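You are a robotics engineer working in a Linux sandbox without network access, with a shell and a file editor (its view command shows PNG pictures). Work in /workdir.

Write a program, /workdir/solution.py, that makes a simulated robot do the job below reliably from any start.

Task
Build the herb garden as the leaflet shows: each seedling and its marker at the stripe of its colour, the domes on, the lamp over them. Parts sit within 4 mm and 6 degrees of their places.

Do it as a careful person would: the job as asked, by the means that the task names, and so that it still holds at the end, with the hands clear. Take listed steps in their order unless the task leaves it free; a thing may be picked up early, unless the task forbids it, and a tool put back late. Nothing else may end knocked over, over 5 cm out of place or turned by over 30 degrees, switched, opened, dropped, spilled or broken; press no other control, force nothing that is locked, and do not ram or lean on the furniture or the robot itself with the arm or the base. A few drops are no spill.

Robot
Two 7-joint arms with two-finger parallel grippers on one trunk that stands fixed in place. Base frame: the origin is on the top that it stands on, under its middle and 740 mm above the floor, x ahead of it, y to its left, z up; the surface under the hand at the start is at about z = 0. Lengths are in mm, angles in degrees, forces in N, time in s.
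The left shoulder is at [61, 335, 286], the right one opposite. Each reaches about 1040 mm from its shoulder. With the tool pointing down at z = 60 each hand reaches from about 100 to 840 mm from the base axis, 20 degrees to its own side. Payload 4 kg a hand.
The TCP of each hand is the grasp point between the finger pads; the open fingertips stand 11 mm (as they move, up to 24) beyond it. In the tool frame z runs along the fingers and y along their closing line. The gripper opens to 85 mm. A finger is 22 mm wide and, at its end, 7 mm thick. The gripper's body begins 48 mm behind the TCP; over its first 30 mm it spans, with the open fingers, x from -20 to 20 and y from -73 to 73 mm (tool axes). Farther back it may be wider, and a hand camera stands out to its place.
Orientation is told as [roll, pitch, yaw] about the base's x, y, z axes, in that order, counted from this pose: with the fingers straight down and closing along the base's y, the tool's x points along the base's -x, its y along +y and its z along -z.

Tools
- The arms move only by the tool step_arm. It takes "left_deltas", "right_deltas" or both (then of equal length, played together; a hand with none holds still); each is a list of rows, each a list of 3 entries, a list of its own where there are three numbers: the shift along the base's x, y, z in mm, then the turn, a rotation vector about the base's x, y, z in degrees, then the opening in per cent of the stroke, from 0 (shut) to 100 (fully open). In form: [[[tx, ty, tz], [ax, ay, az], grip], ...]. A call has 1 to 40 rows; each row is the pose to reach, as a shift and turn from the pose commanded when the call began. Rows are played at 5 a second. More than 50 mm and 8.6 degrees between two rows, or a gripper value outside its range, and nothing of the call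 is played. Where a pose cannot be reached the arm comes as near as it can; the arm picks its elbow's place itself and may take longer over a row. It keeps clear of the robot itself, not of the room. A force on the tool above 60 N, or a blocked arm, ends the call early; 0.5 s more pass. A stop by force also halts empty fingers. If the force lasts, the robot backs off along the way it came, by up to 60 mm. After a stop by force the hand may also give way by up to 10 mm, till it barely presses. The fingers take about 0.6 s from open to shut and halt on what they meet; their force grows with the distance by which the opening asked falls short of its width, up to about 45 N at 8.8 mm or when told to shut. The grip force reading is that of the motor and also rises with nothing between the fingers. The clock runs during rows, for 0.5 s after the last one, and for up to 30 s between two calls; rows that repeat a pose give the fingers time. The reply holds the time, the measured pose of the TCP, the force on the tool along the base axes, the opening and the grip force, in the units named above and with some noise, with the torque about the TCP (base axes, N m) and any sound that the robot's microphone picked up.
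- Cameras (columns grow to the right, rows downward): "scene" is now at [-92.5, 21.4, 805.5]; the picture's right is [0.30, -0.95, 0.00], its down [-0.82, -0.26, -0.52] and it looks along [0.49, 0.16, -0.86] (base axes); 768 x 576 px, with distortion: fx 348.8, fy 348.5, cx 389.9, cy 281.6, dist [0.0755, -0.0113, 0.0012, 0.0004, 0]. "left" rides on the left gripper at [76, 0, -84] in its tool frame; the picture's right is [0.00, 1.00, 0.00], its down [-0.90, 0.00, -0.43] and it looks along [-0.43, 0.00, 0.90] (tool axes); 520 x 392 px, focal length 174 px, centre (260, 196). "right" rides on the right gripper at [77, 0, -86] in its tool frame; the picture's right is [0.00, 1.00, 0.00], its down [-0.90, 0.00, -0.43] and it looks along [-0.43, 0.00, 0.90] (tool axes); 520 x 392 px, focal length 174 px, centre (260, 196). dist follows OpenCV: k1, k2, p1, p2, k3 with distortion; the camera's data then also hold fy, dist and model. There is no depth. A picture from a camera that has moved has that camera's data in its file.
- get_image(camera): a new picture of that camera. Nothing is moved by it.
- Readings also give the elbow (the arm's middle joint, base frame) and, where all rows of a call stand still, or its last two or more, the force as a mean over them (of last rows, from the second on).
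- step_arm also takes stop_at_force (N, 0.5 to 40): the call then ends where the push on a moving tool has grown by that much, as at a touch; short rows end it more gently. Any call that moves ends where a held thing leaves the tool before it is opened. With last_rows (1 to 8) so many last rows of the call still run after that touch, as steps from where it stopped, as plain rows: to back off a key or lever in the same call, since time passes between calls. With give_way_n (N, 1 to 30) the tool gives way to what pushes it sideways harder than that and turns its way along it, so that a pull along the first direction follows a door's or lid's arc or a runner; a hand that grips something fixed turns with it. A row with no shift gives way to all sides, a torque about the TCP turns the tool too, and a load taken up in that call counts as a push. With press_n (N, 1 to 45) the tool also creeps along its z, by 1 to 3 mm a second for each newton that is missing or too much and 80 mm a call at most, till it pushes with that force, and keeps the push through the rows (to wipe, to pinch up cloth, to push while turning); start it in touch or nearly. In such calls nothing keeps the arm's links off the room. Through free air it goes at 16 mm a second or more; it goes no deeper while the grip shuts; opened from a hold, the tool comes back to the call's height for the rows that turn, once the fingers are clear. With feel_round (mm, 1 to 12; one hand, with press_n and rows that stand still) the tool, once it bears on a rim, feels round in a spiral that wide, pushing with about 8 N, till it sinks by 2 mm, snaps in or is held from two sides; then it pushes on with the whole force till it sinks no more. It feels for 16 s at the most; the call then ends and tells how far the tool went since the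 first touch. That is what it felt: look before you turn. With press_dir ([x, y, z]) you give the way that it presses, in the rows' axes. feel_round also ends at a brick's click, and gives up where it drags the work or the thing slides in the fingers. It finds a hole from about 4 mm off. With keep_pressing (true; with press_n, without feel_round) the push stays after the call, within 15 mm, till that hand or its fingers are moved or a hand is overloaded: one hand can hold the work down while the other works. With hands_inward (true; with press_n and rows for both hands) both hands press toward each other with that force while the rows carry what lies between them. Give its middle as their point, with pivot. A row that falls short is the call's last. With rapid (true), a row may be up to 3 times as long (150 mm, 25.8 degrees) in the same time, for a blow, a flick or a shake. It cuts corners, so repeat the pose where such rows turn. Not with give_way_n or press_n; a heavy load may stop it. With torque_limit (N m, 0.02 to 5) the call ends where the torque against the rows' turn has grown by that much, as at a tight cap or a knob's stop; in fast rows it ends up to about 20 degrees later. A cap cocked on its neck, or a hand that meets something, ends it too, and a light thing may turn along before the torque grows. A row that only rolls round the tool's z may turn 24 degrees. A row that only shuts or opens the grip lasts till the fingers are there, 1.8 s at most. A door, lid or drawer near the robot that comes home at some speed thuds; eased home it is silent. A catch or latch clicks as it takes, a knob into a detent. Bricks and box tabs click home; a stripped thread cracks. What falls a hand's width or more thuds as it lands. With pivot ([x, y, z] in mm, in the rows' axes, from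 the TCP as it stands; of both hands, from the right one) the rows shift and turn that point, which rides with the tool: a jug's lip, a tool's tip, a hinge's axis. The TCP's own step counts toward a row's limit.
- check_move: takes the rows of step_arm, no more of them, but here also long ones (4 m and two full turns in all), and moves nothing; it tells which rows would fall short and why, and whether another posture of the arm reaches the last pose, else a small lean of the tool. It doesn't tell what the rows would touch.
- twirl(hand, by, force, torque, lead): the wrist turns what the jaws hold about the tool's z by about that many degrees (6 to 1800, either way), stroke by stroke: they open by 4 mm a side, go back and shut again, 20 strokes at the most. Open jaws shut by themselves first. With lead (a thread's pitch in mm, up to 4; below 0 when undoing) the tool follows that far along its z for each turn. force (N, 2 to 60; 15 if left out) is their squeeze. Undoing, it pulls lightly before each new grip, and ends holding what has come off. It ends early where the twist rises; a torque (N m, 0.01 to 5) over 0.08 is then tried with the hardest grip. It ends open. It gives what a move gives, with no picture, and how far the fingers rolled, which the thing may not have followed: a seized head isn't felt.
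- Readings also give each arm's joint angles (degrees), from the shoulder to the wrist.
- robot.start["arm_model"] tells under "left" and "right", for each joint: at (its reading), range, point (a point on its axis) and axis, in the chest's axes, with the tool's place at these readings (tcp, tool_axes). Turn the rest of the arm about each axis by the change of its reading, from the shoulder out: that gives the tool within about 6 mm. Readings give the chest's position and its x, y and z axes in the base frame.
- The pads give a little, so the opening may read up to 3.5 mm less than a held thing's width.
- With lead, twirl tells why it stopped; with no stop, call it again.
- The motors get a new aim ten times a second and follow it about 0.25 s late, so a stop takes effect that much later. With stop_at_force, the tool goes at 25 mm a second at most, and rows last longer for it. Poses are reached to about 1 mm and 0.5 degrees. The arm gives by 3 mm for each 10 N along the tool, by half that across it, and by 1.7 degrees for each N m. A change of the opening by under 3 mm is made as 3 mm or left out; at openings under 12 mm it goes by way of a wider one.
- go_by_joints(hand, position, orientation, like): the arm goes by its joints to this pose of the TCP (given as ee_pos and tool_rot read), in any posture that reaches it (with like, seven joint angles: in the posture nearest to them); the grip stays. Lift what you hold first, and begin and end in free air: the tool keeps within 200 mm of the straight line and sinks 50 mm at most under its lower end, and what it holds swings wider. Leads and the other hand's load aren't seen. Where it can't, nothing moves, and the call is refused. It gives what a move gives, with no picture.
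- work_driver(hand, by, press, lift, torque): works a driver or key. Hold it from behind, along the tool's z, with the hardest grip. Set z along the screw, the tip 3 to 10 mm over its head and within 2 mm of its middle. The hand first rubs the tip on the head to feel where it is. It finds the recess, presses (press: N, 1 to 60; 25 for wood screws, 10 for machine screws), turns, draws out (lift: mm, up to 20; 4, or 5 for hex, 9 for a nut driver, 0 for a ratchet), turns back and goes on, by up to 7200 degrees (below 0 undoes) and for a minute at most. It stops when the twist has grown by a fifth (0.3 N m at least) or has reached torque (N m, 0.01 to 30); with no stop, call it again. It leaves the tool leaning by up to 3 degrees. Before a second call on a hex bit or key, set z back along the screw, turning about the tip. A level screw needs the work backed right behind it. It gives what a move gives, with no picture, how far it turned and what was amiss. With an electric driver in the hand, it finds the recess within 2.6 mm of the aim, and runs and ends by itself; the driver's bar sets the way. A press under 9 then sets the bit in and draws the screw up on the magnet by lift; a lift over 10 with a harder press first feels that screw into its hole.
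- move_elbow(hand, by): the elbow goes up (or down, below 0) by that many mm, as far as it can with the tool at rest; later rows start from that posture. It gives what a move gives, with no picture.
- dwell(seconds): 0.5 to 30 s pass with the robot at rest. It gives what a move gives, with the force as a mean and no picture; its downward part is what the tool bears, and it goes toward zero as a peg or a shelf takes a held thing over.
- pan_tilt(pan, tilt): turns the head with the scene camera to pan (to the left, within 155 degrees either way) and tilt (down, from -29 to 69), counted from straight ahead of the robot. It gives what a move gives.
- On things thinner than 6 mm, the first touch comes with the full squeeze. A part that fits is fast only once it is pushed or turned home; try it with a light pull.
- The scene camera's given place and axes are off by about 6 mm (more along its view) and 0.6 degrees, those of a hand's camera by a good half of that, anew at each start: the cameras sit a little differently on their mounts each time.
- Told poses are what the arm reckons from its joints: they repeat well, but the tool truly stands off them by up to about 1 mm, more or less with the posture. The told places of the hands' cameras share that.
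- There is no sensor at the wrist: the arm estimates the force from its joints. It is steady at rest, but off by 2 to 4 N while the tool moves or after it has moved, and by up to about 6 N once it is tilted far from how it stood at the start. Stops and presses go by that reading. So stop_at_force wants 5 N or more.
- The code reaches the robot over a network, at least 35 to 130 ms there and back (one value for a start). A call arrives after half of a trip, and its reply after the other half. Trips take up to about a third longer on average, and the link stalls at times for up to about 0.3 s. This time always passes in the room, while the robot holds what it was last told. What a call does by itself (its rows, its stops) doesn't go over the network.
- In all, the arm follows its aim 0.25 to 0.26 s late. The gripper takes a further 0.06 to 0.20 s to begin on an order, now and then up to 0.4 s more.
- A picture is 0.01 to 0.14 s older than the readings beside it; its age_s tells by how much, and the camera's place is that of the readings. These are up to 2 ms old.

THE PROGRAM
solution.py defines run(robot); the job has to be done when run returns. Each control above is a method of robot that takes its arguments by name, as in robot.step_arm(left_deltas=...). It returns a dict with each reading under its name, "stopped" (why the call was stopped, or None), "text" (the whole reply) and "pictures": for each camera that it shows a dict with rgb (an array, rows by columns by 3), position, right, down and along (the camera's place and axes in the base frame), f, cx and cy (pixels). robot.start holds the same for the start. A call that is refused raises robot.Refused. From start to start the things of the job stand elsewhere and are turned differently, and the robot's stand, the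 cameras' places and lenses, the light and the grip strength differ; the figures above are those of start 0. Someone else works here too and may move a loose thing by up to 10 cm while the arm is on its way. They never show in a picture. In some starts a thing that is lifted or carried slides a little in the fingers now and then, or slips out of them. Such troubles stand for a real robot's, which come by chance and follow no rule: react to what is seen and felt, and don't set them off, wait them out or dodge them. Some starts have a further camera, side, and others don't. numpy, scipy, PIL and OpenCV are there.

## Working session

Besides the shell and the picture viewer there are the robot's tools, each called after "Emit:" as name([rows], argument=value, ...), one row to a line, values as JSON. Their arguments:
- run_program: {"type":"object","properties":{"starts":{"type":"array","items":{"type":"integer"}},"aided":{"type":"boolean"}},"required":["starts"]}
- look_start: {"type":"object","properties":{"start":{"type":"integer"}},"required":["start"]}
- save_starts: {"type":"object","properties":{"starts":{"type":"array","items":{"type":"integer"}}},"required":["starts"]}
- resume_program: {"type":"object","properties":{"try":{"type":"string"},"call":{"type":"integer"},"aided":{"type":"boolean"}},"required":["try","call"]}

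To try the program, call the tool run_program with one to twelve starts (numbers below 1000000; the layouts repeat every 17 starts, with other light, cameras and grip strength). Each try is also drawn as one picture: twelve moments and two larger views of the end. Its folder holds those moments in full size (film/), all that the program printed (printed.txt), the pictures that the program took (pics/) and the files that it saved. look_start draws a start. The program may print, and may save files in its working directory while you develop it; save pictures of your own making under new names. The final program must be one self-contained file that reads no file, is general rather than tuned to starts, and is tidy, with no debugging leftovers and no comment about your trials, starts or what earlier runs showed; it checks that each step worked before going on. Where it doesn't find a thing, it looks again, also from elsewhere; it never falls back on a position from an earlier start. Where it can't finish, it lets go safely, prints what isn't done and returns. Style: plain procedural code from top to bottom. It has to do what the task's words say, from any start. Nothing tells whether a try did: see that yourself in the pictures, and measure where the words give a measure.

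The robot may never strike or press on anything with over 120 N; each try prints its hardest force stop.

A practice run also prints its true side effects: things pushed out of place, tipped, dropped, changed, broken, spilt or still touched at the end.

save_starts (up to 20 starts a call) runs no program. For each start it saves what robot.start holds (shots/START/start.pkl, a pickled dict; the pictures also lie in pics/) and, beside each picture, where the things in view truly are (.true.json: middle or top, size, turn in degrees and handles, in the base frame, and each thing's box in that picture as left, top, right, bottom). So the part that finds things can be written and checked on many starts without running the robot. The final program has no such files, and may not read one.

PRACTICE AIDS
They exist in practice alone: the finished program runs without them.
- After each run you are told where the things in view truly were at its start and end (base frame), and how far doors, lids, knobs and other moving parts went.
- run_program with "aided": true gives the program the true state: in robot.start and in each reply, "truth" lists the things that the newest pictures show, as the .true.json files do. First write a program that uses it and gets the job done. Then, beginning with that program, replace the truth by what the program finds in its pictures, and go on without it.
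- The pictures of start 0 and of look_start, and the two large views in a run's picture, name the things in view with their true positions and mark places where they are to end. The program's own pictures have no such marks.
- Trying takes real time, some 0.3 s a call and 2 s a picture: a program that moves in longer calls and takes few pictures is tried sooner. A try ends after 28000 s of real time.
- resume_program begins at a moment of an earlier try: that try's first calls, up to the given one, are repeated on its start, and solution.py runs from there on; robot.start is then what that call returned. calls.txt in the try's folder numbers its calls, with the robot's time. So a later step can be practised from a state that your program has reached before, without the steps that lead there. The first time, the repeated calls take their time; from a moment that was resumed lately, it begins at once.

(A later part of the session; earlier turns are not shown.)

```bash
cd /workdir && ls && wc -l src/*.py && cat build.py && ls runs | tail -40
```

```text
build.py
geo.py
kin.py
m1.py
m2.py
m3.py
m4.py
meas.py
mont.py
pics
rect.py
runs
shots
solution.py
src
src_bak1
src_bak2
src_bak3
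start0
tmp
xlib.py
   85 src/a_frames.py
  225 src/b_models.py
  537 src/c_vision.py
  250 src/d_motion.py
  109 src/e_survey.py
  730 src/f_job.py
 1936 total
import sys,glob,base64,zlib,pickle
src=''.join(open(f).read() for f in sorted(glob.glob('/workdir/src/*.py')))
args=sys.argv[1:]
if args!=['final']:
    src+=open('/workdir/tmp/hook.py').read()+'RESUME = None\n'
    for a in args:
        if a.endswith('.pkl'):
            raw=open(a,'rb').read(); print('resume at call',pickle.loads(raw)['calls'])
            src+='RESUME = pickle.loads(zlib.decompress(base64.b64decode(%r)))\n'%base64.b64encode(zlib.compress(raw)).decode()
        else: src+=open(a).read()
compile(src,'solution.py','exec'); open('/workdir/solution.py','w').write(src); print(len(src.splitlines()),'lines')
019_start39
019_start40
019_start41
019_start42
019_start43
019_start44
019_start45
020_start35
021_start46
021_start47
021_start48
021_start49
021_start50
021_start51
021_start52
021_start53
021_start54
021_start55
021_start56
021_start57
022_start47
022_start50
022_start51
022_start53
022_start58
022_start59
022_start60
022_start61
022_start62
022_start63
022_start65
022_start66
023_start103
023_start104
023_start106
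023_start108
023_start110
023_start111
023_start112
023_start114
```

```bash
cd /workdir && cat src/a_frames.py src/b_models.py
```

```text
"""Build the herb garden in the order of its leaflet.

The hands' cameras survey the table and calibrate themselves on what they see.
Each part is then looked at, picked up, measured in the fingers, set into its
place under a force guard and checked in a further picture.
Lengths are in mm, angles in degrees, forces in N; poses are 4 x 4 matrices.
"""
import functools
import itertools
import time

import cv2
import numpy as np
from scipy import ndimage
from scipy.spatial import ConvexHull
from scipy.spatial.transform import Rotation

HANDS = ("left", "right")
state = {}      # the robot, its last reply, the grips, the camera mounts, the map of the table
parts = {}      # name -> {"model", "pose", "on": the part or hand that carries it}


# ---------------------------------------------------------------- poses

def pose(x=0., y=0., z=0., yaw=0., pitch=0., roll=0.):
    T = np.eye(4)
    T[:3, :3] = Rotation.from_euler("xyz", [roll, pitch, yaw], degrees=True).as_matrix()
    T[:3, 3] = x, y, z
    return T


def twist(step):
    """The pose of a shift and a rotation vector."""
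    T = np.eye(4)
    T[:3, :3] = Rotation.from_rotvec(step[3:], degrees=True).as_matrix()
    T[:3, 3] = step[:3]
    return T


def difference(A, B):
    """The shift and the rotation vector that lead from pose A to pose B, in base axes."""
    turn = Rotation.from_matrix(B[:3, :3] @ A[:3, :3].T).as_rotvec(degrees=True)
    return np.r_[B[:3, 3] - A[:3, 3], turn]


def displaced(T, step):
    """A pose after a shift and a turn about its own origin, both in base axes."""
    moved = twist(np.r_[step, 0., 0., 0.][:6])
    moved[:3, :3] = moved[:3, :3] @ T[:3, :3]
    moved[:3, 3] += T[:3, 3]
    return moved


def raised(T, height):
    return T + height * np.outer([0., 0., 1., 0.], [0., 0., 0., 1.])


def inverse(T):
    return np.linalg.inv(T)


def apply(T, points):
    return np.asarray(points, float) @ T[:3, :3].T + T[:3, 3]


def norm(vectors):
    return np.linalg.norm(vectors, axis=-1)


def unit(vectors):
    return vectors / np.maximum(norm(vectors), 1e-9)[..., None]


def bearing(vector):
    return np.degrees(np.arctan2(vector[..., 1], vector[..., 0]))


def wrap(angle):
    return (angle + 180.) % 360. - 180.


def tilt(T):
    return np.degrees(np.arccos(np.clip(T[..., 2, 2], -1., 1.)))


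# ---------------------------------------------------------------- shapes
# A model is a list of convex pieces. A row of a piece's "edges" holds a point, the edge's
# direction, the normals of the two faces that meet there and the radius of its rounding.

def edge_rows(points, along, normal_a, normal_b, rounding=0.):
    columns = [np.broadcast_to(v, np.shape(points)) for v in (points, along, normal_a, normal_b)]
    return np.hstack(columns + [np.full((len(points), 1), rounding)])


def stations(a, b):
    """Points spread between a and b, clear of both ends."""
    count = int(np.ceil(norm(b - a) ** 0.7 * 0.7))
    return a + np.outer((np.arange(count) + 0.75) / (count + 0.5), b - a)


def spokes(count):
    angles = np.arange(count) * 2 * np.pi / count
    return np.c_[np.cos(angles), np.sin(angles), np.zeros(count)]


def convex(corners, colour, edges, **more):
    planes = np.unique(ConvexHull(corners).equations.round(4), axis=0)
    middle = (corners.min(0) + corners.max(0)) / 2
    return dict(corners=corners, planes=planes, middle=middle, radius=norm(corners - middle).max(),
                colour=colour, edges=np.vstack(edges), **more)


def box(x, y, z, colour=None, rounding=0.):
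    low, high = np.sort(np.array([x, y, z], float)).T
    middle, half, axes = (low + high) / 2, (high - low) / 2 - rounding, np.eye(3)
    edges = []
    for axis, sign_a, sign_b in itertools.product(range(3), (-1, 1), (-1, 1)):
        a, b = sign_a * axes[axis - 1], sign_b * axes[axis - 2]
        centre, arm = middle + (a + b) * half, axes[axis] * half
        edges.append(edge_rows(stations(centre - arm, centre + arm), axes[axis], a, b, rounding))
    return convex(np.array(list(itertools.product(x, y, z)), float), colour, edges)


def plate(contour, thickness, colour, rounding):
    """An upright flat piece from its (x, z) contour, counterclockwise."""
    corners, face = np.insert(np.array(contour, float), 1, 0., axis=1), np.array([0., thickness / 2, 0.])
    sides = np.roll(corners, -1, axis=0) - corners
    normals, edges = unit(np.cross(sides, -face)), []
    for corner, side, normal, before in zip(corners, sides, normals, np.roll(normals, 1, axis=0)):
        edges.append(edge_rows(stations(corner - face, corner + face), unit(face), normal, before, rounding))
        edges += [edge_rows(stations(corner, corner + side) + out, unit(side), normal, unit(out), rounding)
                  for out in (face, -face)]
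    return convex(np.vstack([corners + face, corners - face]), colour, edges)


def lathe(profile, colour=None, at=(0., 0.), rounding=0.):
    """A round piece from its (radius, height) profile, bottom first."""
    profile, foot, up = np.array(profile, float), np.r_[at, 0.], np.array([0., 0., 1.])
    slopes = unit(np.diff(profile, axis=0))
    normals = np.vstack([[0., -1.], slopes[:, ::-1] * [1, -1], [0., 1.]])
    out, edges = spokes(int(profile[:, 0].max() * 1.2) + 12), []
    for (radius, z), below, above in zip(profile, normals, normals[1:]):
        edges.append(edge_rows(foot + radius * out + z * up, np.cross(up, out),
                               below[0] * out + below[1] * up, above[0] * out + above[1] * up, rounding))
    corners = np.vstack([foot + radius * spokes(14) + z * up for radius, z in profile])
    return convex(corners, colour, edges, profile=profile, foot=foot)


def mark(corners, colour=None):
    """An outline on a level face that looks up: a hole, a slot or a stripe."""
    corners, up = np.array(corners, float), [0., 0., 1.]
    sides = zip(corners, np.roll(corners, -1, axis=0))
    if len(corners) > 4:
        edges = [edge_rows(corners, unit(np.roll(corners, -1, axis=0) - np.roll(corners, 1, axis=0)), up, up)]
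    else:
        edges = [edge_rows(stations(a, b), unit(b - a), up, up) for a, b in sides]
    return dict(corners=corners, middle=corners.mean(0), colour=colour, edges=np.vstack(edges))


def round_mark(x, y, z, radius, colour=None):
    return mark(np.array([x, y, z]) + radius * spokes(int(radius * 1.2) + 12), colour)


def square_mark(x, y, z, length, width):
    return mark([(x + i * length / 2, y + j * width / 2, z) for i, j in ((-1, -1), (1, -1), (1, 1), (-1, 1))])


def solids(model):
    return [piece for piece in model if "planes" in piece]


# ---------------------------------------------------------------- the kit
# Each part's origin lies in the middle of its underside; the tank's socket is on its +y side.

HERBS = {"basil": "red", "thyme": "purple", "chives": "yellow"}
STATIONS = (-80., 0., 80.)              # x of the deck's holes, stripes and slots
HOLE_Y, STRIPE_Y, SLOT_Y = 12., -27.6, -42.
RING, SOCKET_Y, LAMP_ARM = (118., 36.), 74.3, 62.
RACK_SLOTS, RACK_POST = (-52., 0., 52.), -102.
OUTLINE_ONLY = 0.01                     # a rounded edge shows only where it bounds the silhouette
WOODINESS = np.array([[1.5], [0.], [-1.5]])     # red less blue: blind to the green and black edges of the socket


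def seedling_model(colour):
    return [lathe([(19, 33), (19, 58)], colour), lathe([(14.6, 0), (19, 33)]),
            round_mark(0, 0, 58, 16.1, "other"), dict(lathe([(7, 58), (15, 72), (13, 81)]), edges=None)]


def marker_model(colour):
    stem = [(-3.4, 0), (3.4, 0), (6.6, 4.6), (6.6, 22), (-6.6, 22), (-6.6, 4.6)]
    return [box((-16.2, 16.2), (-2, 2), (24.4, 50.6), colour, OUTLINE_ONLY),
            box((-16.2, 16.2), (-4.7, 4.7), (22, 24.4), colour, OUTLINE_ONLY), plate(stem, 2.5, colour, OUTLINE_ONLY)]


def post_model(x=0., z=0.):
    return [box((x - 7, x + 7), (-7, 7), (z, z + 190), "wood", 1.)]


def rack_model():
    return [box((-127, 83), (-25, 25), (0, 30), "wood")]


MODELS = {
    "tank": [box((-140, 140), (side * 58.3, side * 62.3), (0, 62), "green", 1.8) for side in (-1, 1)]
    + [box((side * 136, side * 140), (-62.3, 62.3), (0, 62), "green", 1.8) for side in (-1, 1)]
    + [dict(box((-138, 138), (-60, 60), (0, 4), "green"), edges=None),
       box((-12.4, 12.4), (SOCKET_Y - 12.4, SOCKET_Y + 12.4), (0, 56.5), "green"),
       square_mark(0, SOCKET_Y, 56.5, 15, 15),
       lathe([(16, 4), (16, 25)], "green", RING), round_mark(*RING, 25, 13.6)],
    "deck": [box((-135, 135), (-57.5, 57.5), (0, 6), "white"), round_mark(*RING, 6, 5.6)]
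    + [box((x - 3, x + 3), (-51, -21), (6, 22), "white", 1.) for x in (-40, 40)]
    + [round_mark(x, HOLE_Y, 6, 24, "other") for x in STATIONS]
    + [square_mark(x, STRIPE_Y, 6, 34, 10) for x in STATIONS]
    + [square_mark(x, SLOT_Y, 6, 15.2, 4.3) for x in STATIONS],
    "float": [lathe([(12.5, 0), (12.5, 16)], "white"), lathe([(3.5, 16), (3.5, 74)], "orange")],
    "pot": [lathe([(18.7, 0), (23.5, 38)], "clay"), lathe([(28, 38), (28, 41)], "clay"),
            lathe([(23.5, 41), (23.5, 52)], "clay"), round_mark(0, 0, 52, 20)],
    "dome": [lathe([(28.3, 0), (28.3, 44), (26, 51), (22.6, 55), (17, 59)], "clear", rounding=OUTLINE_ONLY)],
    "lamp": [box((-110, 110), (-16, 16), (0, 25), "green", 3.5),
             box((-12.4, 12.4), (14, LAMP_ARM - 12.4), (13, 25), "green"),
             box((-12.4, 12.4), (LAMP_ARM - 12.4, LAMP_ARM + 12.4), (0, 25), "green")],
    "post": [dict(post_model()[0], channels=WOODINESS)],
    "rack": rack_model(),
    "full rack": rack_model() + post_model(RACK_POST, 6.)
    + [box((x - 16.2, x + 16.2), (-2, 2), (32.4, 58.6)) for x in RACK_SLOTS],
    "robot": [lathe([(54, 0), (54, 58)]), box((-55, 48), (-32, 32), (58, 115)), lathe([(18, 115), (18, 900)]),
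              lathe([(48, 0), (48, 330)], at=(60, 330)), lathe([(48, 0), (48, 330)], at=(60, -330))],
}
MODELS.update({herb + " seedling": seedling_model(colour) for herb, colour in HERBS.items()})
MODELS.update({herb + " marker": marker_model(colour) for herb, colour in HERBS.items()})


# ---------------------------------------------------------------- the robot's build

SHOULDER = {"left": np.array([60., 330., 286.]), "right": np.array([60., -330., 286.])}
SIDE = {"left": 1, "right": -1}
JOINT_SIGNS = {"left": np.array([-1, 1, 1, 1, 1, 1, 1]), "right": np.array([1, 1, -1, 1, -1, 1, -1])}
UPPER_ARM, FOREARM, HAND_LENGTH = 421., 314.5, 309.5
TOLD_DOWN = np.diag([-1., 1., -1., 1.])     # the tool's axes where its orientation reads zero
CAMERA_AHEAD = np.diag([1., -1., -1., 1.])  # fingers down, the camera on the +x side
STROKE = 85.


def fingertip(width):
    """How far the fingertips stand beyond the TCP at this opening."""
    return np.sqrt(57.15 ** 2 - (width / 2 - 5.5) ** 2) - 32.8


def finger_spans(width):
    """The x, y and z spans in the tool frame of both pads and of the links behind them."""
    tip, gap = fingertip(width), width / 2
    pad = [((-11, 11), (gap, gap + 7.5), (tip - 38, tip)), ((-11, 11), (gap + 7, gap + 14), (tip - 45, tip - 7))]
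    links = [((-20, 20), (gap + 2, gap + 26), (-48, tip - 42)), ((-20, 20), (0, 58 + width * 0.18), (-95, -48))]
    return [[(x, (side * y[0], side * y[1]), z) for x, y, z in spans for side in (-1, 1)] for spans in (pad, links)]


HAND_BODY = [((-40, 40), (-38, 38), (-140, -75)), ((-62, -30), (-20, 20), (-140, -87)),
             ((52, 105), (-28, 28), (-140, -82)), ((-46, 85), (-48, 48), (-190, -140))]


def skin(spans, spacing):
    """Points on the faces of boxes."""
    points = []
    for span in spans:
        axes = [np.linspace(a, b, int(np.ceil(abs(b - a) / spacing)) + 1) for a, b in span]
        grid = np.stack(np.meshgrid(*axes, indexing="ij"), -1)
        shell = np.ones(grid.shape[:3], bool)
        shell[1:-1, 1:-1, 1:-1] = False
        points.append(grid[shell])
    return np.vstack(points)


def posture(hand, T):
    """The joint angles with the elbow up, and the elbow's and the wrist's place, for one pose or many."""
    wrist = T[..., :3, 3] - HAND_LENGTH * T[..., :3, 2]
    arm = wrist - SHOULDER[hand]
    span, out, up = norm(arm), unit(arm * [1., 1., 0.]), np.array([0., 0., 1.])
    fold = np.clip((span ** 2 - UPPER_ARM ** 2 - FOREARM ** 2) / (2 * UPPER_ARM * FOREARM), -1., 1.)
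    bend = np.arccos(fold)
    lift = np.arccos(arm[..., 2] / span) - np.arctan2(FOREARM * np.sin(bend), UPPER_ARM + FOREARM * fold)
    upper, fore, under = (out * np.sin(angle)[..., None] + up * np.cos(angle)[..., None]
                          for angle in (lift, lift + bend, lift + bend + np.pi / 2))
    local = np.stack([under, np.cross(up, out), fore], -2) @ T[..., :3, :3]
    angles = [bearing(arm), np.degrees(lift), 0 * lift, np.degrees(bend), bearing(local[..., 2]), tilt(local),
              -bearing(local[..., 2, :])]
    return np.stack(angles, -1) * JOINT_SIGNS[hand], SHOULDER[hand] + UPPER_ARM * upper, wrist


def strain(hand, T):
    """A cost for nearing the joints' limits and the wrist's straight pose; over 100 is out of reach."""
    q = np.moveaxis(posture(hand, T)[0], -1, 0)
    spare = np.array([150 - abs(q[0]), 143.5 - q[3], (q[3] - 18) * 0.5, 80 - abs(q[4]), q[5] - 8, 114 - q[5],
                      (165 - abs(q[6])) * 0.5])
    return np.sum(np.maximum(1 - spare / 15, 0) ** 2 * 12 + np.clip(2 - spare, 0, 2) * 8 + (spare < 0) * 100, 0)


def to_polar(hand, T):
    """The wrist's azimuth and radius round the shoulder, the TCP's height, the tool's heading and leans."""
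    arm = T[..., :3, 3] - HAND_LENGTH * T[..., :3, 2] - SHOULDER[hand]
    pitch, roll = np.degrees([-np.arcsin(np.clip(T[..., 2, 0], -1., 1.)), np.arctan2(-T[..., 2, 1], -T[..., 2, 2])])
    return np.array([bearing(arm), norm(arm[..., :2]), T[..., 2, 3], wrap(bearing(T[..., 0]) - bearing(arm)), pitch, roll])


def from_polar(hand, polar):
    azimuth, radius, z, heading, pitch, roll = polar
    T = pose(z=z, yaw=azimuth + heading, pitch=pitch, roll=roll) @ CAMERA_AHEAD
    T[:2, 3] = SHOULDER[hand][:2] + radius * pose(yaw=azimuth)[:2, 0] + HAND_LENGTH * T[:2, 2]
    return T
```

```bash
cd /workdir && cat src/c_vision.py
```

```text
# ---------------------------------------------------------------- pictures

ROWS = 300          # farther down, a hand's picture shows only the gripper
HAIR = np.array([0.5, 0.5])


def classify(image):
    """Masks of the materials, from each pixel's colour relative to the table's."""
    logs = np.log(cv2.GaussianBlur(image, (0, 0), 0.7) + 6)
    tints = np.stack([logs[..., 0] - logs[..., 1], logs[..., 2] - logs[..., 1], logs.mean(2)], -1)
    red, blue = tints[::2, ::2, 0], tints[::2, ::2, 1]
    brown = (red > 0.17) & (red < 0.44) & (abs(blue + 0.75 * red) < 0.12)
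    table = np.median(tints[::2, ::2][brown], 0) if brown.sum() > 500 else np.array([0.3, -0.22, 4.5])
    a, b, light = np.moveaxis(tints - table, -1, 0)
    c = b + 0.75 * a
    return {"table": (a > -0.17) & (a < 0.12) & (c > -0.11) & (c < 0.14) & (light < 0.65) & (light > -1.),
            "wood": (a > -0.18) & (a < 0.15) & (c < -0.11) & (b > -0.58) & (b < -0.06),
            "clay": (a > 0.12) & (b < -0.3 * a), "orange": (a > 0.06) & (b < -0.11),
            "red": (a > 0.2) & (b > -0.3 * a), "purple": (b > 0.32) & (a > -0.2),
            "yellow": (b < -0.5) & (a > -0.25) & (a < 0.1), "green": (a < -0.3) & (b > -0.13) & (b < 0.11),
            "white": (a > -0.42) & (a < -0.14) & (b > 0.08) & (light > 0.45),
            "clear": (a > -0.45) & (a < -0.19) & (b > 0.09) & (b < 0.32) & (light > -0.1)}


def told_camera(picture):
    T = np.eye(4)
    T[:3] = np.array([picture["right"], picture["down"], picture["along"], picture["position"]]).T
    return T


def make_view(hand, picture, width):
    image = picture["rgb"][:ROWS].astype(np.float32)
    told = told_camera(picture)
    view = dict(hand=hand, image=image, told=told, f=picture["f"], tool=told @ state["tool_in_camera"][hand],
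                centre=np.array([picture["cx"], picture["cy"]]) - HAIR, masks=classify(image))
    fingers = np.zeros(image.shape[:2], np.uint8)
    for span in sum(finger_spans(width), []):
        fill(fingers, project(view, apply(view["tool"], list(itertools.product(*span)))), 1)
    view["clear"] = cv2.dilate(fingers, disc(2 if state["calibrated"] else 8)) == 0
    return view


def camera(view):
    return view["told"] @ state["mount"][view["hand"]]


def project(view, points):
    C = camera(view)
    local = (points - C[:3, 3]) @ C[:3, :3]
    return local[:, :2] / np.maximum(local[:, 2:], 5.) * view["f"] + view["centre"]


def rays_of(view, pixels):
    return unit(np.c_[(pixels - view["centre"]) / view["f"], np.ones(len(pixels))]) @ camera(view)[:3, :3].T


def on_level(view, rays, z):
    """Where rays from the camera meet the level z."""
    eye = camera(view)[:3, 3]
    return eye + rays * (z - eye[2]) / np.minimum(rays[:, 2:], -0.05)


def lookup(mask, pixels):
    """A mask's values at these pixels; false outside the picture."""
    u, v = np.round(pixels).astype(int).T
    inside = (u >= 2) & (v >= 2) & (u < mask.shape[1] - 2) & (v < mask.shape[0] - 2)
    return inside & mask[v * inside, u * inside]


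def disc(radius):
    return cv2.getStructuringElement(cv2.MORPH_ELLIPSE, (2 * radius + 1, 2 * radius + 1))


def fill(canvas, pixels, value):
    hull = cv2.convexHull(np.round(np.clip(pixels, -3000, 3000) * 8).astype(np.int32))
    cv2.fillConvexPoly(canvas, hull, int(value), shift=3)


def paint(view, model, T, canvas, corner=(0, 0), scale=1.):
    """Draw each piece's number, counted from 1, the nearest last."""
    eye = apply(inverse(T), camera(view)[:3, 3])
    order = sorted(range(len(model)), key=lambda i: ("planes" not in model[i], -norm(model[i]["middle"] - eye)))
    for i in order:
        if "planes" in model[i] or (model[i]["colour"] and eye[2] > model[i]["middle"][2]):
            fill(canvas, (project(view, apply(T, model[i]["corners"])) + HAIR) / scale - HAIR - corner, i + 1)
    return canvas


def silhouettes(view, names):
    canvas = np.zeros(view["clear"].shape, np.uint8)
    for name in names:
        paint(view, parts[name]["model"], parts[name]["pose"], canvas)
    return canvas > 0


def explained(view, names):
    """The pixels that show these parts in their own colours."""
    own = [silhouettes(view, [name]) & view["masks"].get(parts[name]["model"][0]["colour"], True) for name in names]
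    return np.any(own, axis=0)


# ---------------------------------------------------------------- fitting a model to edges

def outline(model, eye):
    """Points and directions of the edges that face an eye given in the model's frame."""
    rows = np.vstack([piece["edges"] for piece in model if piece["edges"] is not None])
    points, along, a, b, rounding = rows[:, :3], rows[:, 3:6], rows[:, 6:9], rows[:, 9:12], rows[:, 12:]
    sight = unit(eye - points)
    front_a, front_b = (sight * a).sum(1) > 0, (sight * b).sum(1) > 0
    shown = np.where(rounding[:, 0] > 0, front_a != front_b, front_a | front_b)
    out = unit(np.cross(along, sight))
    out *= np.sign((out * (a + b)).sum(1))[:, None]
    points, along = [(points + out * rounding)[shown]], [along[shown]]
    for piece in model:
        if "profile" not in piece or piece["edges"] is None:
            continue
        offset = eye - piece["foot"]
        for (r0, z0), (r1, z1) in zip(piece["profile"], piece["profile"][1:]):
            cosine = (r0 + (r1 - r0) * (offset[2] - z0) / (z1 - z0)) / max(norm(offset[:2]), 1e-6)
            for angle in np.arctan2(offset[1], offset[0]) + np.array([-1, 1]) * np.arccos(np.clip(cosine, -1, 1)):
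                if abs(cosine) < 1:
                    ends = [piece["foot"] + [r * np.cos(angle), r * np.sin(angle), z] for r, z in ((r0, z0), (r1, z1))]
                    points.append(stations(*ends))
                    along.append(np.tile(unit(ends[1] - ends[0]), (len(points[-1]), 1)))
    return np.vstack(points), np.vstack(along)


def depths(points, eye, model, T, shrink=0.):
    """How far the rays from an eye through these points run before they enter a solid of a model."""
    back = inverse(T)
    sights, eye, nearest = unit(points - eye) @ T[:3, :3], apply(back, eye), np.full(len(points), np.inf)
    for piece in solids(model):
        near = np.flatnonzero(norm(np.cross(sights, piece["middle"] - eye)) < piece["radius"] + 2)
        if len(near):
            normals, offsets = piece["planes"][:, :3], piece["planes"][:, 3] + shrink
            rates = sights[near] @ normals.T
            crossing = -(normals @ eye + offsets) / np.where(abs(rates) < 1e-9, 1e-9, rates)
            enters = np.where(rates <= -1e-9, crossing, 0.).max(1)
            leaves = np.where(rates > -1e-9, crossing, np.inf).min(1)
            nearest[near] = np.minimum(nearest[near], np.where(enters < leaves, enters, np.inf))
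    return nearest


def in_sight(view, points, others):
    """Which points are in the picture and hidden neither by the fingers nor by these parts."""
    C = camera(view)
    shown = lookup(view["clear"], project(view, points)) & ((points - C[:3, 3]) @ C[:3, 2] > 25)
    for name in others:
        part, left = parts[name], points[shown]
        shrink = -1.5 if part["on"] in HANDS else 0.3
        shown[shown] = depths(left, C[:3, 3], part["model"], part["pose"], shrink) > norm(left - C[:3, 3])
    return shown


def visible_edges(view, model, T, others):
    """The model's edge points that the view should show, and their directions, in the model's frame."""
    eye = camera(view)[:3, 3]
    points, along = outline(model, apply(inverse(T), eye))
    world = apply(T, points)
    keep = in_sight(view, world, others) & (depths(world, eye, model, T, 0.4) > norm(world - eye))
    return points[keep], along[keep]


def probe(view, model, T, others, reach):
    """For each visible edge point: its pixel, its normal there and the contrast along that normal."""
    points, along = visible_edges(view, model, T, others)
    if len(points) < 8:
        return None
    world, C = apply(T, points), camera(view)
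    pixels = project(view, world)
    tangents = project(view, apply(T, points + along * 0.1)) - pixels
    weights = np.minimum(norm(tangents) * 20, 1.)
    tangents = unit(tangents)
    normals = tangents[:, ::-1] * [1, -1]
    local = (world - C[:3, 3]) @ C[:3, :3]
    slopes = np.c_[normals, -(normals * local[:, :2]).sum(1) / local[:, 2]] * view["f"] / local[:, 2:] @ C[:3, :3].T
    steps = np.arange(-reach - 1, reach + 1.1, 0.5)
    colours = 0.
    for side in (-1, 0, 1):
        grid = ((pixels + side * tangents)[:, None] + normals[:, None] * steps[:, None]).astype(np.float32)
        colours += cv2.remap(view["image"], grid, None, cv2.INTER_CUBIC, borderMode=cv2.BORDER_REPLICATE) / 3
    colours = colours @ model[0].get("channels", np.eye(3))
    return dict(points=points, world=world, pixels=pixels, normals=normals, slopes=slopes, weights=weights,
                contrast=norm(colours[:, 2:] - colours[:, :-2]))


def probe_all(views, model, T, others, reach):
    """The probes of several views as one; its contrast is sampled every half pixel."""
    probes = [edges for edges in (probe(view, model, T, others, reach) for view in views) if edges]
    return {key: np.concatenate([edges[key] for edges in probes]) for key in probes[0]} if probes else None


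def jacobian(edges, F):
    """How far each edge point moves along its normal, in pixels, for a twist in frame F."""
    turning = np.cross(edges["world"] - F[:3, 3], edges["slopes"]) * np.pi / 180
    return np.c_[edges["slopes"] @ F[:3, :3], turning @ F[:3, :3]]


def nearest_edges(edges, reach):
    """The offset of the best contrast peak near each point, and how much it counts."""
    contrast = edges["contrast"]
    steps = (np.arange(contrast.shape[1]) - contrast.shape[1] // 2) / 2
    left, mid, right = contrast[:, :-2], contrast[:, 1:-1], contrast[:, 2:]
    merit = np.sqrt(mid) * (mid >= left) * (mid > right) * np.exp(-(steps[1:-1] / reach) ** 2)
    rows, best = np.arange(len(merit)), merit.argmax(1)
    a, b, c = left[rows, best], mid[rows, best], right[rows, best]
    offsets = steps[best + 1] + 0.25 * np.clip((a - c) / np.minimum(a - 2 * b + c, -1e-6), -1, 1)
    return offsets, (merit.max(1) > 0) * b ** 4 / (b ** 4 + 9. ** 4)


def best_jump(edges, J, spread):
    """Of many twists within the spread, the one that lays the most points on edges."""
    strength = ndimage.gaussian_filter1d(edges["contrast"] ** 2 / (edges["contrast"] ** 2 + 25. ** 2), 1., axis=1)
    some = np.arange(0, len(J), 1 + len(J) // 300)
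    draws, best = np.random.default_rng(0).normal(size=(900, 6)), np.zeros(6)
    draws[0] = 0
    for scale in (1., 0.35):
        tried = best + draws * scale
        index = np.clip(np.round(2 * (tried * spread) @ J[some].T) + strength.shape[1] // 2, 0, strength.shape[1] - 1)
        merit = strength[some, index.astype(int)] @ edges["weights"][some] / edges["weights"][some].sum()
        best = tried[np.argmax(merit - 0.004 * (tried ** 2).sum(1))]
    return best * spread


def fit(views, model, start, spread, others=(), frame=None):
    """The pose that lays a model on the pictures' edges.

    spread: how far the start pose may be off, as three shifts and three turns in the axes of frame.
    The result's support is the share of the visible edge points that found an edge.
    """
    F = pose(*start[:3, 3]) if frame is None else frame
    spread, T, step = np.array(spread, float), start, np.zeros(6)
    edges = probe_all(views, model, T, others, 12)
    if edges:
        step = best_jump(edges, jacobian(edges, F), spread)
    for reach in (2.5, 1.5, 1.5, 1.):
        T = F @ twist(step) @ inverse(F) @ start
        edges = probe_all(views, model, T, others, 3)
        if edges is None:
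            return dict(pose=start, support=0., count=0)
        J = jacobian(edges, F @ twist(np.r_[step[:3], 0., 0., 0.]))
        offsets, found = nearest_edges(edges, reach)
        change = np.zeros(6)
        for _ in range(4):
            misses = offsets - J @ change
            weights = edges["weights"] * found / (1 + (misses / (0.35 * reach)) ** 2) / 0.6 ** 2
            H = (J.T * weights) @ J + np.diag(spread ** -2.)
            change = np.linalg.solve(H, (J.T * weights) @ offsets - step / spread ** 2)
        step = step + change
    support = np.average(found * (abs(misses) < 0.7), weights=edges["weights"])
    return dict(pose=F @ twist(step) @ inverse(F) @ start, support=support, count=edges["weights"].sum(),
                points=edges["points"], normals=edges["normals"], slopes=edges["slopes"], weights=weights,
                pixels=edges["pixels"] + edges["normals"] * offsets[:, None])


def colour_share(view, model, T, others=()):
    """The share of the model's main colour where the view should show it."""
    canvas, colour, C = paint(view, model, T, np.zeros(view["clear"].shape, np.uint8)), model[0]["colour"], camera(view)
    pixels = np.argwhere(np.isin(canvas, [i + 1 for i, piece in enumerate(model) if piece["colour"] == colour]))
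    pixels = pixels[::1 + len(pixels) // 500, ::-1]
    rays = rays_of(view, pixels)
    reach = depths(C[:3, 3] + rays, C[:3, 3], model, T)
    points = C[:3, 3] + rays * np.minimum(reach, 2000.)[:, None]
    shown = np.isfinite(reach) & in_sight(view, points, others)
    return lookup(view["masks"][colour], pixels[shown]).mean() if shown.any() else 0.


def all_but(name):
    return [other for other in parts if other != name]


def carried():
    return [name for name, part in parts.items() if part["on"] in HANDS]


def top(name):
    return max(apply(parts[name]["pose"], piece["corners"])[:, 2].max() for piece in parts[name]["model"])


# ---------------------------------------------------------------- searching a picture

def corners_of(model):
    return np.vstack([piece["corners"] for piece in solids(model)])


def hub_of(model):
    return corners_of(model).mean(0)


def match(view, model, T, masks, leeway):
    """Slide the model's coloured silhouette over the picture; the best score and the pose there."""
    corners = apply(T, corners_of(model))
    pixels, middle = project(view, corners), apply(T, model[0]["middle"])
    size = np.ptp(pixels, axis=0).max()
    level = int(np.clip(np.log2(size / 36), 0, 2))
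    scale = 2 ** level
    corner = np.floor(pixels.min(0) / scale).astype(int) - 4
    width, height = np.ceil(pixels.max(0) / scale).astype(int) + 5 - corner
    if size > 600 or (middle - camera(view)[:3, 3]) @ camera(view)[:3, 2] < 25:
        return 0., T
    canvas = paint(view, model, T, np.zeros((height, width), np.uint8), corner, scale)
    colours = np.array([None] + [piece["colour"] for piece in model])[canvas]
    solid = (canvas > 0).astype(np.uint8)
    around = (cv2.dilate(solid, disc(3)) > cv2.dilate(solid, disc(1))) | (colours == "other")
    present = [colour for colour in masks if (colours == colour).sum() > 3]
    if model[0]["colour"] not in present:
        return 0., T
    pad = int(leeway * view["f"] / norm(middle - camera(view)[:3, 3]) / scale) + 2 if leeway else 0
    scores = 0.
    for colour in present:
        inside = colours == colour
        kernel = (inside / inside.sum() - around / around.sum()).astype(np.float32) / len(present)
        shift = np.array([[1., 0., pad - corner[0]], [0., 1., pad - corner[1]]])
        patch = cv2.warpAffine(masks[colour][level], shift, (width + 2 * pad, height + 2 * pad))
        scores = scores + cv2.matchTemplate(patch, kernel, cv2.TM_CCORR)
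    _, score, _, place = cv2.minMaxLoc(scores)
    ray = rays_of(view, project(view, middle[None]) + (np.array(place) - pad) * scale)
    return score, displaced(T, on_level(view, ray, middle[2])[0] - middle)


def pyramids(view, model, ignore=False):
    """The masks of the model's colours at three scales."""
    masks = {}
    for colour in {piece["colour"] for piece in model} & set(view["masks"]):
        mask = (view["masks"][colour] & view["clear"] & np.logical_not(ignore)).astype(np.float32)
        masks[colour] = [cv2.resize(mask, None, fx=k, fy=k, interpolation=cv2.INTER_AREA) for k in (1, 0.5, 0.25)]
    return masks


def search(view, model, stance, turns, ignore, most, around=None):
    """Poses at which the picture may show the model, best first.

    stance: how the model rests; turns: in how many directions it is tried;
    ignore: pixels that other parts explain; around: a point and a radius that limit the search.
    """
    masks = pyramids(view, model, ignore)
    hub, cell = model[0]["middle"] if len(model) < 5 else hub_of(model), 40. + 30 * (turns > 1)
    spots = np.argwhere(cv2.erode(masks[model[0]["colour"]][0], np.ones((2, 2)))[::2, ::2] > 0)[:, ::-1] * 2.
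    rays = rays_of(view, spots)
    ground = on_level(view, rays[rays[:, 2] < -0.45], apply(stance, hub)[2])[:, :2]
    ground = ground[off_table(ground) < 0]
    if around:
        ground = ground[norm(ground - around[0][:2]) < around[1]]
    cells, index, counts = np.unique(np.floor(ground / cell), axis=0, return_inverse=True, return_counts=True)
    found = []
    for i in np.flatnonzero(counts >= 3):
        seed = ground[index.ravel() == i].mean(0)
        for turn in np.arange(turns) * 360. / turns:
            T = pose(yaw=turn) @ stance
            T[:2, 3] += seed - apply(T, hub)[:2]
            found.append(match(view, model, T, masks, cell * 0.7))
    best = []
    for score, T in sorted(found, key=rating, reverse=True):
        if score < 0.2 or len(best) == most:
            break
        if not any(alike(model, T, other, turns) for _, other in best):
            best.append((score, T))
    for spin in (180. / turns, 90. / turns, 45. / turns) if turns > 1 else (0.,):
        best = [max((match(view, model, turned_about(T, hub, [0., 0., turn]), masks, 12.) for turn in {0., -spin, spin}),
                    key=rating) for _, T in best]
    return sorted((item for item in best if item[0] > 0.3), key=rating, reverse=True)


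def triangulate(views, model, masks, T):
    """Lift and turn a model that suits the first of two views until its silhouette suits both."""
    def rated(T):
        score, T = match(views[0], model, T, masks[0], 6.)
        return score + match(views[1], model, T, masks[1], 0.)[0], T

    hub = hub_of(model)
    sight = camera(views[0])[:3, 3] - apply(T, hub)
    best = max((rated(displaced(T, rise * sight / sight[2])) for rise in range(0, 90, 5)), key=rating)
    for size in (24., 24., 12., 12., 12., 6., 6., 6.):
        moves = [displaced(best[1], sign * size / 4 * unit(sight)) for sign in (-1, 1)]
        moves += [turned_about(best[1], hub, size * axis) for axis in np.vstack([np.eye(3), -np.eye(3)])]
        best = max([best] + [rated(move) for move in moves], key=rating)
    return best[1]


def rating(item):
    return item[0]


def turned_about(T, hub, turn):
    about = pose(*apply(T, hub))
    return about @ twist(np.r_[0., 0., 0., turn]) @ inverse(about) @ T


def alike(model, A, B, turns):
    hub = hub_of(model)
    return norm(apply(A, hub) - apply(B, hub)) < 25 and (turns == 1 or norm(difference(A, B)[3:]) < 40)


# ---------------------------------------------------------------- the map of free space

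CELL = 15.
GRID_CORNER, GRID_SHAPE = np.array([-240., -1080., 0.]), (82, 145, 21)
GRID = GRID_CORNER + CELL * np.indices(GRID_SHAPE).reshape(3, -1).T


def carve(view):
    """Mark as free all space through which the view sees the table or a known part."""
    C = camera(view)
    known = cv2.dilate(silhouettes(view, parts).astype(np.uint8), disc(2)) > 0
    known &= cv2.dilate(silhouettes(view, carried()).astype(np.uint8), disc(4)) == 0
    for key, mask in (("bare", view["masks"]["table"]), ("free", view["masks"]["table"] | known)):
        mask = cv2.morphologyEx((mask & view["clear"]).astype(np.uint8), cv2.MORPH_CLOSE, disc(1))
        left = np.flatnonzero(~state[key] & ((GRID[:, 2] == 0) | (key == "free")))
        left = left[((GRID[left] - C[:3, 3]) @ C[:3, 2] > 20) & (unit(GRID[left] - C[:3, 3])[:, 2] < -0.4)]
        state[key][left] = lookup(cv2.morphologyEx(mask, cv2.MORPH_OPEN, disc(3)) > 0, project(view, GRID[left]))
    bare = ndimage.binary_opening(state["bare"].reshape(GRID_SHAPE)[:, :, 0], iterations=2)
    labels, count = ndimage.label(ndimage.binary_dilation(bare, iterations=3))
    if count:
        table = bare & (labels == 1 + np.argmax(np.bincount(labels.ravel())[1:]))
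        state["table"] = table_sides(GRID_CORNER[:2] + CELL * np.argwhere(table))
    state["clutter"] = None


def table_sides(seen):
    """The sides of the rectangle that these points fill; stray patches at its far sides are cut off."""
    sides = ConvexHull(cv2.boxPoints(cv2.minAreaRect(seen.astype(np.float32)))).equations
    for side in sides:
        strips = np.bincount(np.round(-(seen @ side[:2] + side[2]) / CELL).astype(int))
        side[2] += CELL * np.argmax(strips > 0.25 * strips.max()) * (side[0] > -0.5)
    return sides


def off_table(points, walls=False):
    """How far points lie outside the table as far as it was seen; with walls, the robot's side is open."""
    sides = state["table"][state["table"][:, 0] > -0.5] if walls else state["table"]
    return (points[:, :2] @ sides[:, :2].T + sides[:, 2]).max(1)


def clutter_distance(points):
    """How far points are from things on the table that are no part of the kit."""
    if state["clutter"] is None:
        filled = (~state["free"] & (off_table(GRID) < -CELL)).reshape(GRID_SHAPE)
        filled[:, :, 0] = ndimage.binary_opening(filled[:, :, 0], np.ones((2, 2)))
        for z in range(1, GRID_SHAPE[2]):
            filled[:, :, z] &= ndimage.binary_dilation(filled[:, :, z - 1]) if z % 2 else filled[:, :, z - 1]
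        state["clutter"] = (ndimage.distance_transform_edt(~filled) - 0.5) * CELL
    index = (points - GRID_CORNER) / CELL
    above = np.maximum(index[:, 2] - GRID_SHAPE[2] + 1, 0) * CELL
    return ndimage.map_coordinates(state["clutter"], index.T, order=1, mode="nearest") + above


# ---------------------------------------------------------------- taking stock

ROUND = ["pot", "dome", "float"] + [herb + " seedling" for herb in HERBS]
WANTED = {"tank": 1, "deck": 1, "full rack": 1, "lamp": 1, "pot": 3, "dome": 3, "float": 1}
WANTED.update({herb + " seedling": 1 for herb in HERBS})
FROM_AFAR = (5., 5., 6., 0.3, 0.3, 2.)


def share_in_sight(view, model, T, others):
    """How much of a model's outline the view shows."""
    whole = outline(model, apply(inverse(T), camera(view)[:3, 3]))[0]
    return in_sight(view, apply(T, whole), others).mean()


def evidence(views, model, T):
    """How strongly the views, taken together, speak for a model at this pose, and where they see it."""
    total, sightings = 0., []
    for view in views:
        if share_in_sight(view, model, T, parts) > 0.6:
            found = fit([view], model, T, FROM_AFAR, parts)
            merit = (found["support"] + match(view, model, found["pose"], pyramids(view, model), 3.)[0]) / 2
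            total += max(merit - 0.47, -0.15)
            if merit > 0.53:
                sightings.append((view, found))
    return total, sightings


def names_of(kind):
    return [kind] if WANTED[kind] == 1 else [f"{kind} {i + 1}" for i in range(WANTED[kind])]


def take_stock(views):
    """Search the views for the parts not yet known; every sighting is kept for the calibration."""
    for kind, wanted in WANTED.items():
        model, turns = MODELS[kind], 1 if kind in ROUND else 20
        names = [name for name in names_of(kind) if name not in parts]
        leads, weighed = [], []
        for view in views if names else []:
            if kind not in view.setdefault("leads", {}):
                view["leads"][kind] = search(view, model, np.eye(4), turns, silhouettes(view, parts), 2 + wanted)
            leads += view["leads"][kind]
        for _, T in sorted(leads, key=rating, reverse=True):
            taken = [other for _, other, _ in weighed] + [p["pose"] for p in parts.values() if p["model"] is model]
            if len(weighed) < 3 + wanted and not any(alike(model, T, other, turns) for other in taken):
                total, sightings = evidence(views, model, T)
                weighed.append((total, T, sightings))
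        for name, (total, T, sightings) in zip(names, sorted(weighed, key=rating, reverse=True)):
            if total > 0.12 and sightings:
                parts[name] = dict(model=model, pose=T, on=None, sightings=sightings)


def adjust(views, tolerance):
    """Solve for the cameras' mounts and the parts' places from all sightings at once.

    A sighting that misses by much more than the tolerance, in pixels, counts for little.
    """
    names = [name for name in parts if parts[name].get("sightings")]
    slots = {key: 6 * i + np.arange(6) for i, key in enumerate(list(HANDS) + names + [id(view) for view in views])}
    spread = np.r_[[4., 4., 7., 0.35, 0.35, 0.35] * 2, [50., 50., 0.05, 0.01, 0.01, 20.] * len(names),
                   [0.4, 0.4, 0.4, 0.06, 0.06, 0.06] * len(views)]
    for _ in range(4):
        H, g = np.diag(spread ** -2.), np.zeros(len(spread))
        for hand in HANDS:
            g[slots[hand]] = -difference(np.eye(4), state["mount"][hand]) / spread[slots[hand]] ** 2
        for name in names:
            T = parts[name]["pose"]
            for view, found in parts[name]["sightings"]:
                edges = dict(found, world=apply(T, found["points"]))
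                misses = ((found["pixels"] - project(view, edges["world"])) * found["normals"]).sum(1)
                weights = found["weights"] / (1 + np.average(misses ** 2, weights=found["weights"]) / tolerance ** 2)
                by_camera = -jacobian(edges, camera(view))
                J = np.c_[jacobian(edges, T), by_camera, by_camera]
                index = np.r_[slots[name], slots[view["hand"]], slots[id(view)]]
                H[np.ix_(index, index)] += (J.T * weights) @ J
                g[index] += (J.T * weights) @ misses
        change = np.linalg.solve(H, g)
        for hand in HANDS:
            state["mount"][hand] = state["mount"][hand] @ twist(change[slots[hand]])
        for name in names:
            parts[name]["pose"] = parts[name]["pose"] @ twist(change[slots[name]])


def calibrate(views):
    """Find every part's edges in every view and adjust, more narrowly each time."""
    for spread, tolerance in ((FROM_AFAR, 2.), ((2., 2., 2., 0.2, 0.2, 0.6), 1.), ((0.7, 0.7, 0.7, 0.1, 0.1, 0.2), 0.7)):
        for name, part in parts.items():
            if "sightings" in part:
                fits = [(view, fit([view], part["model"], part["pose"], spread, all_but(name))) for view in views]
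                part["sightings"] = [(view, found) for view, found in fits
                                     if found["support"] > 0.4 and found["count"] > 25]
        adjust(views, tolerance)
```

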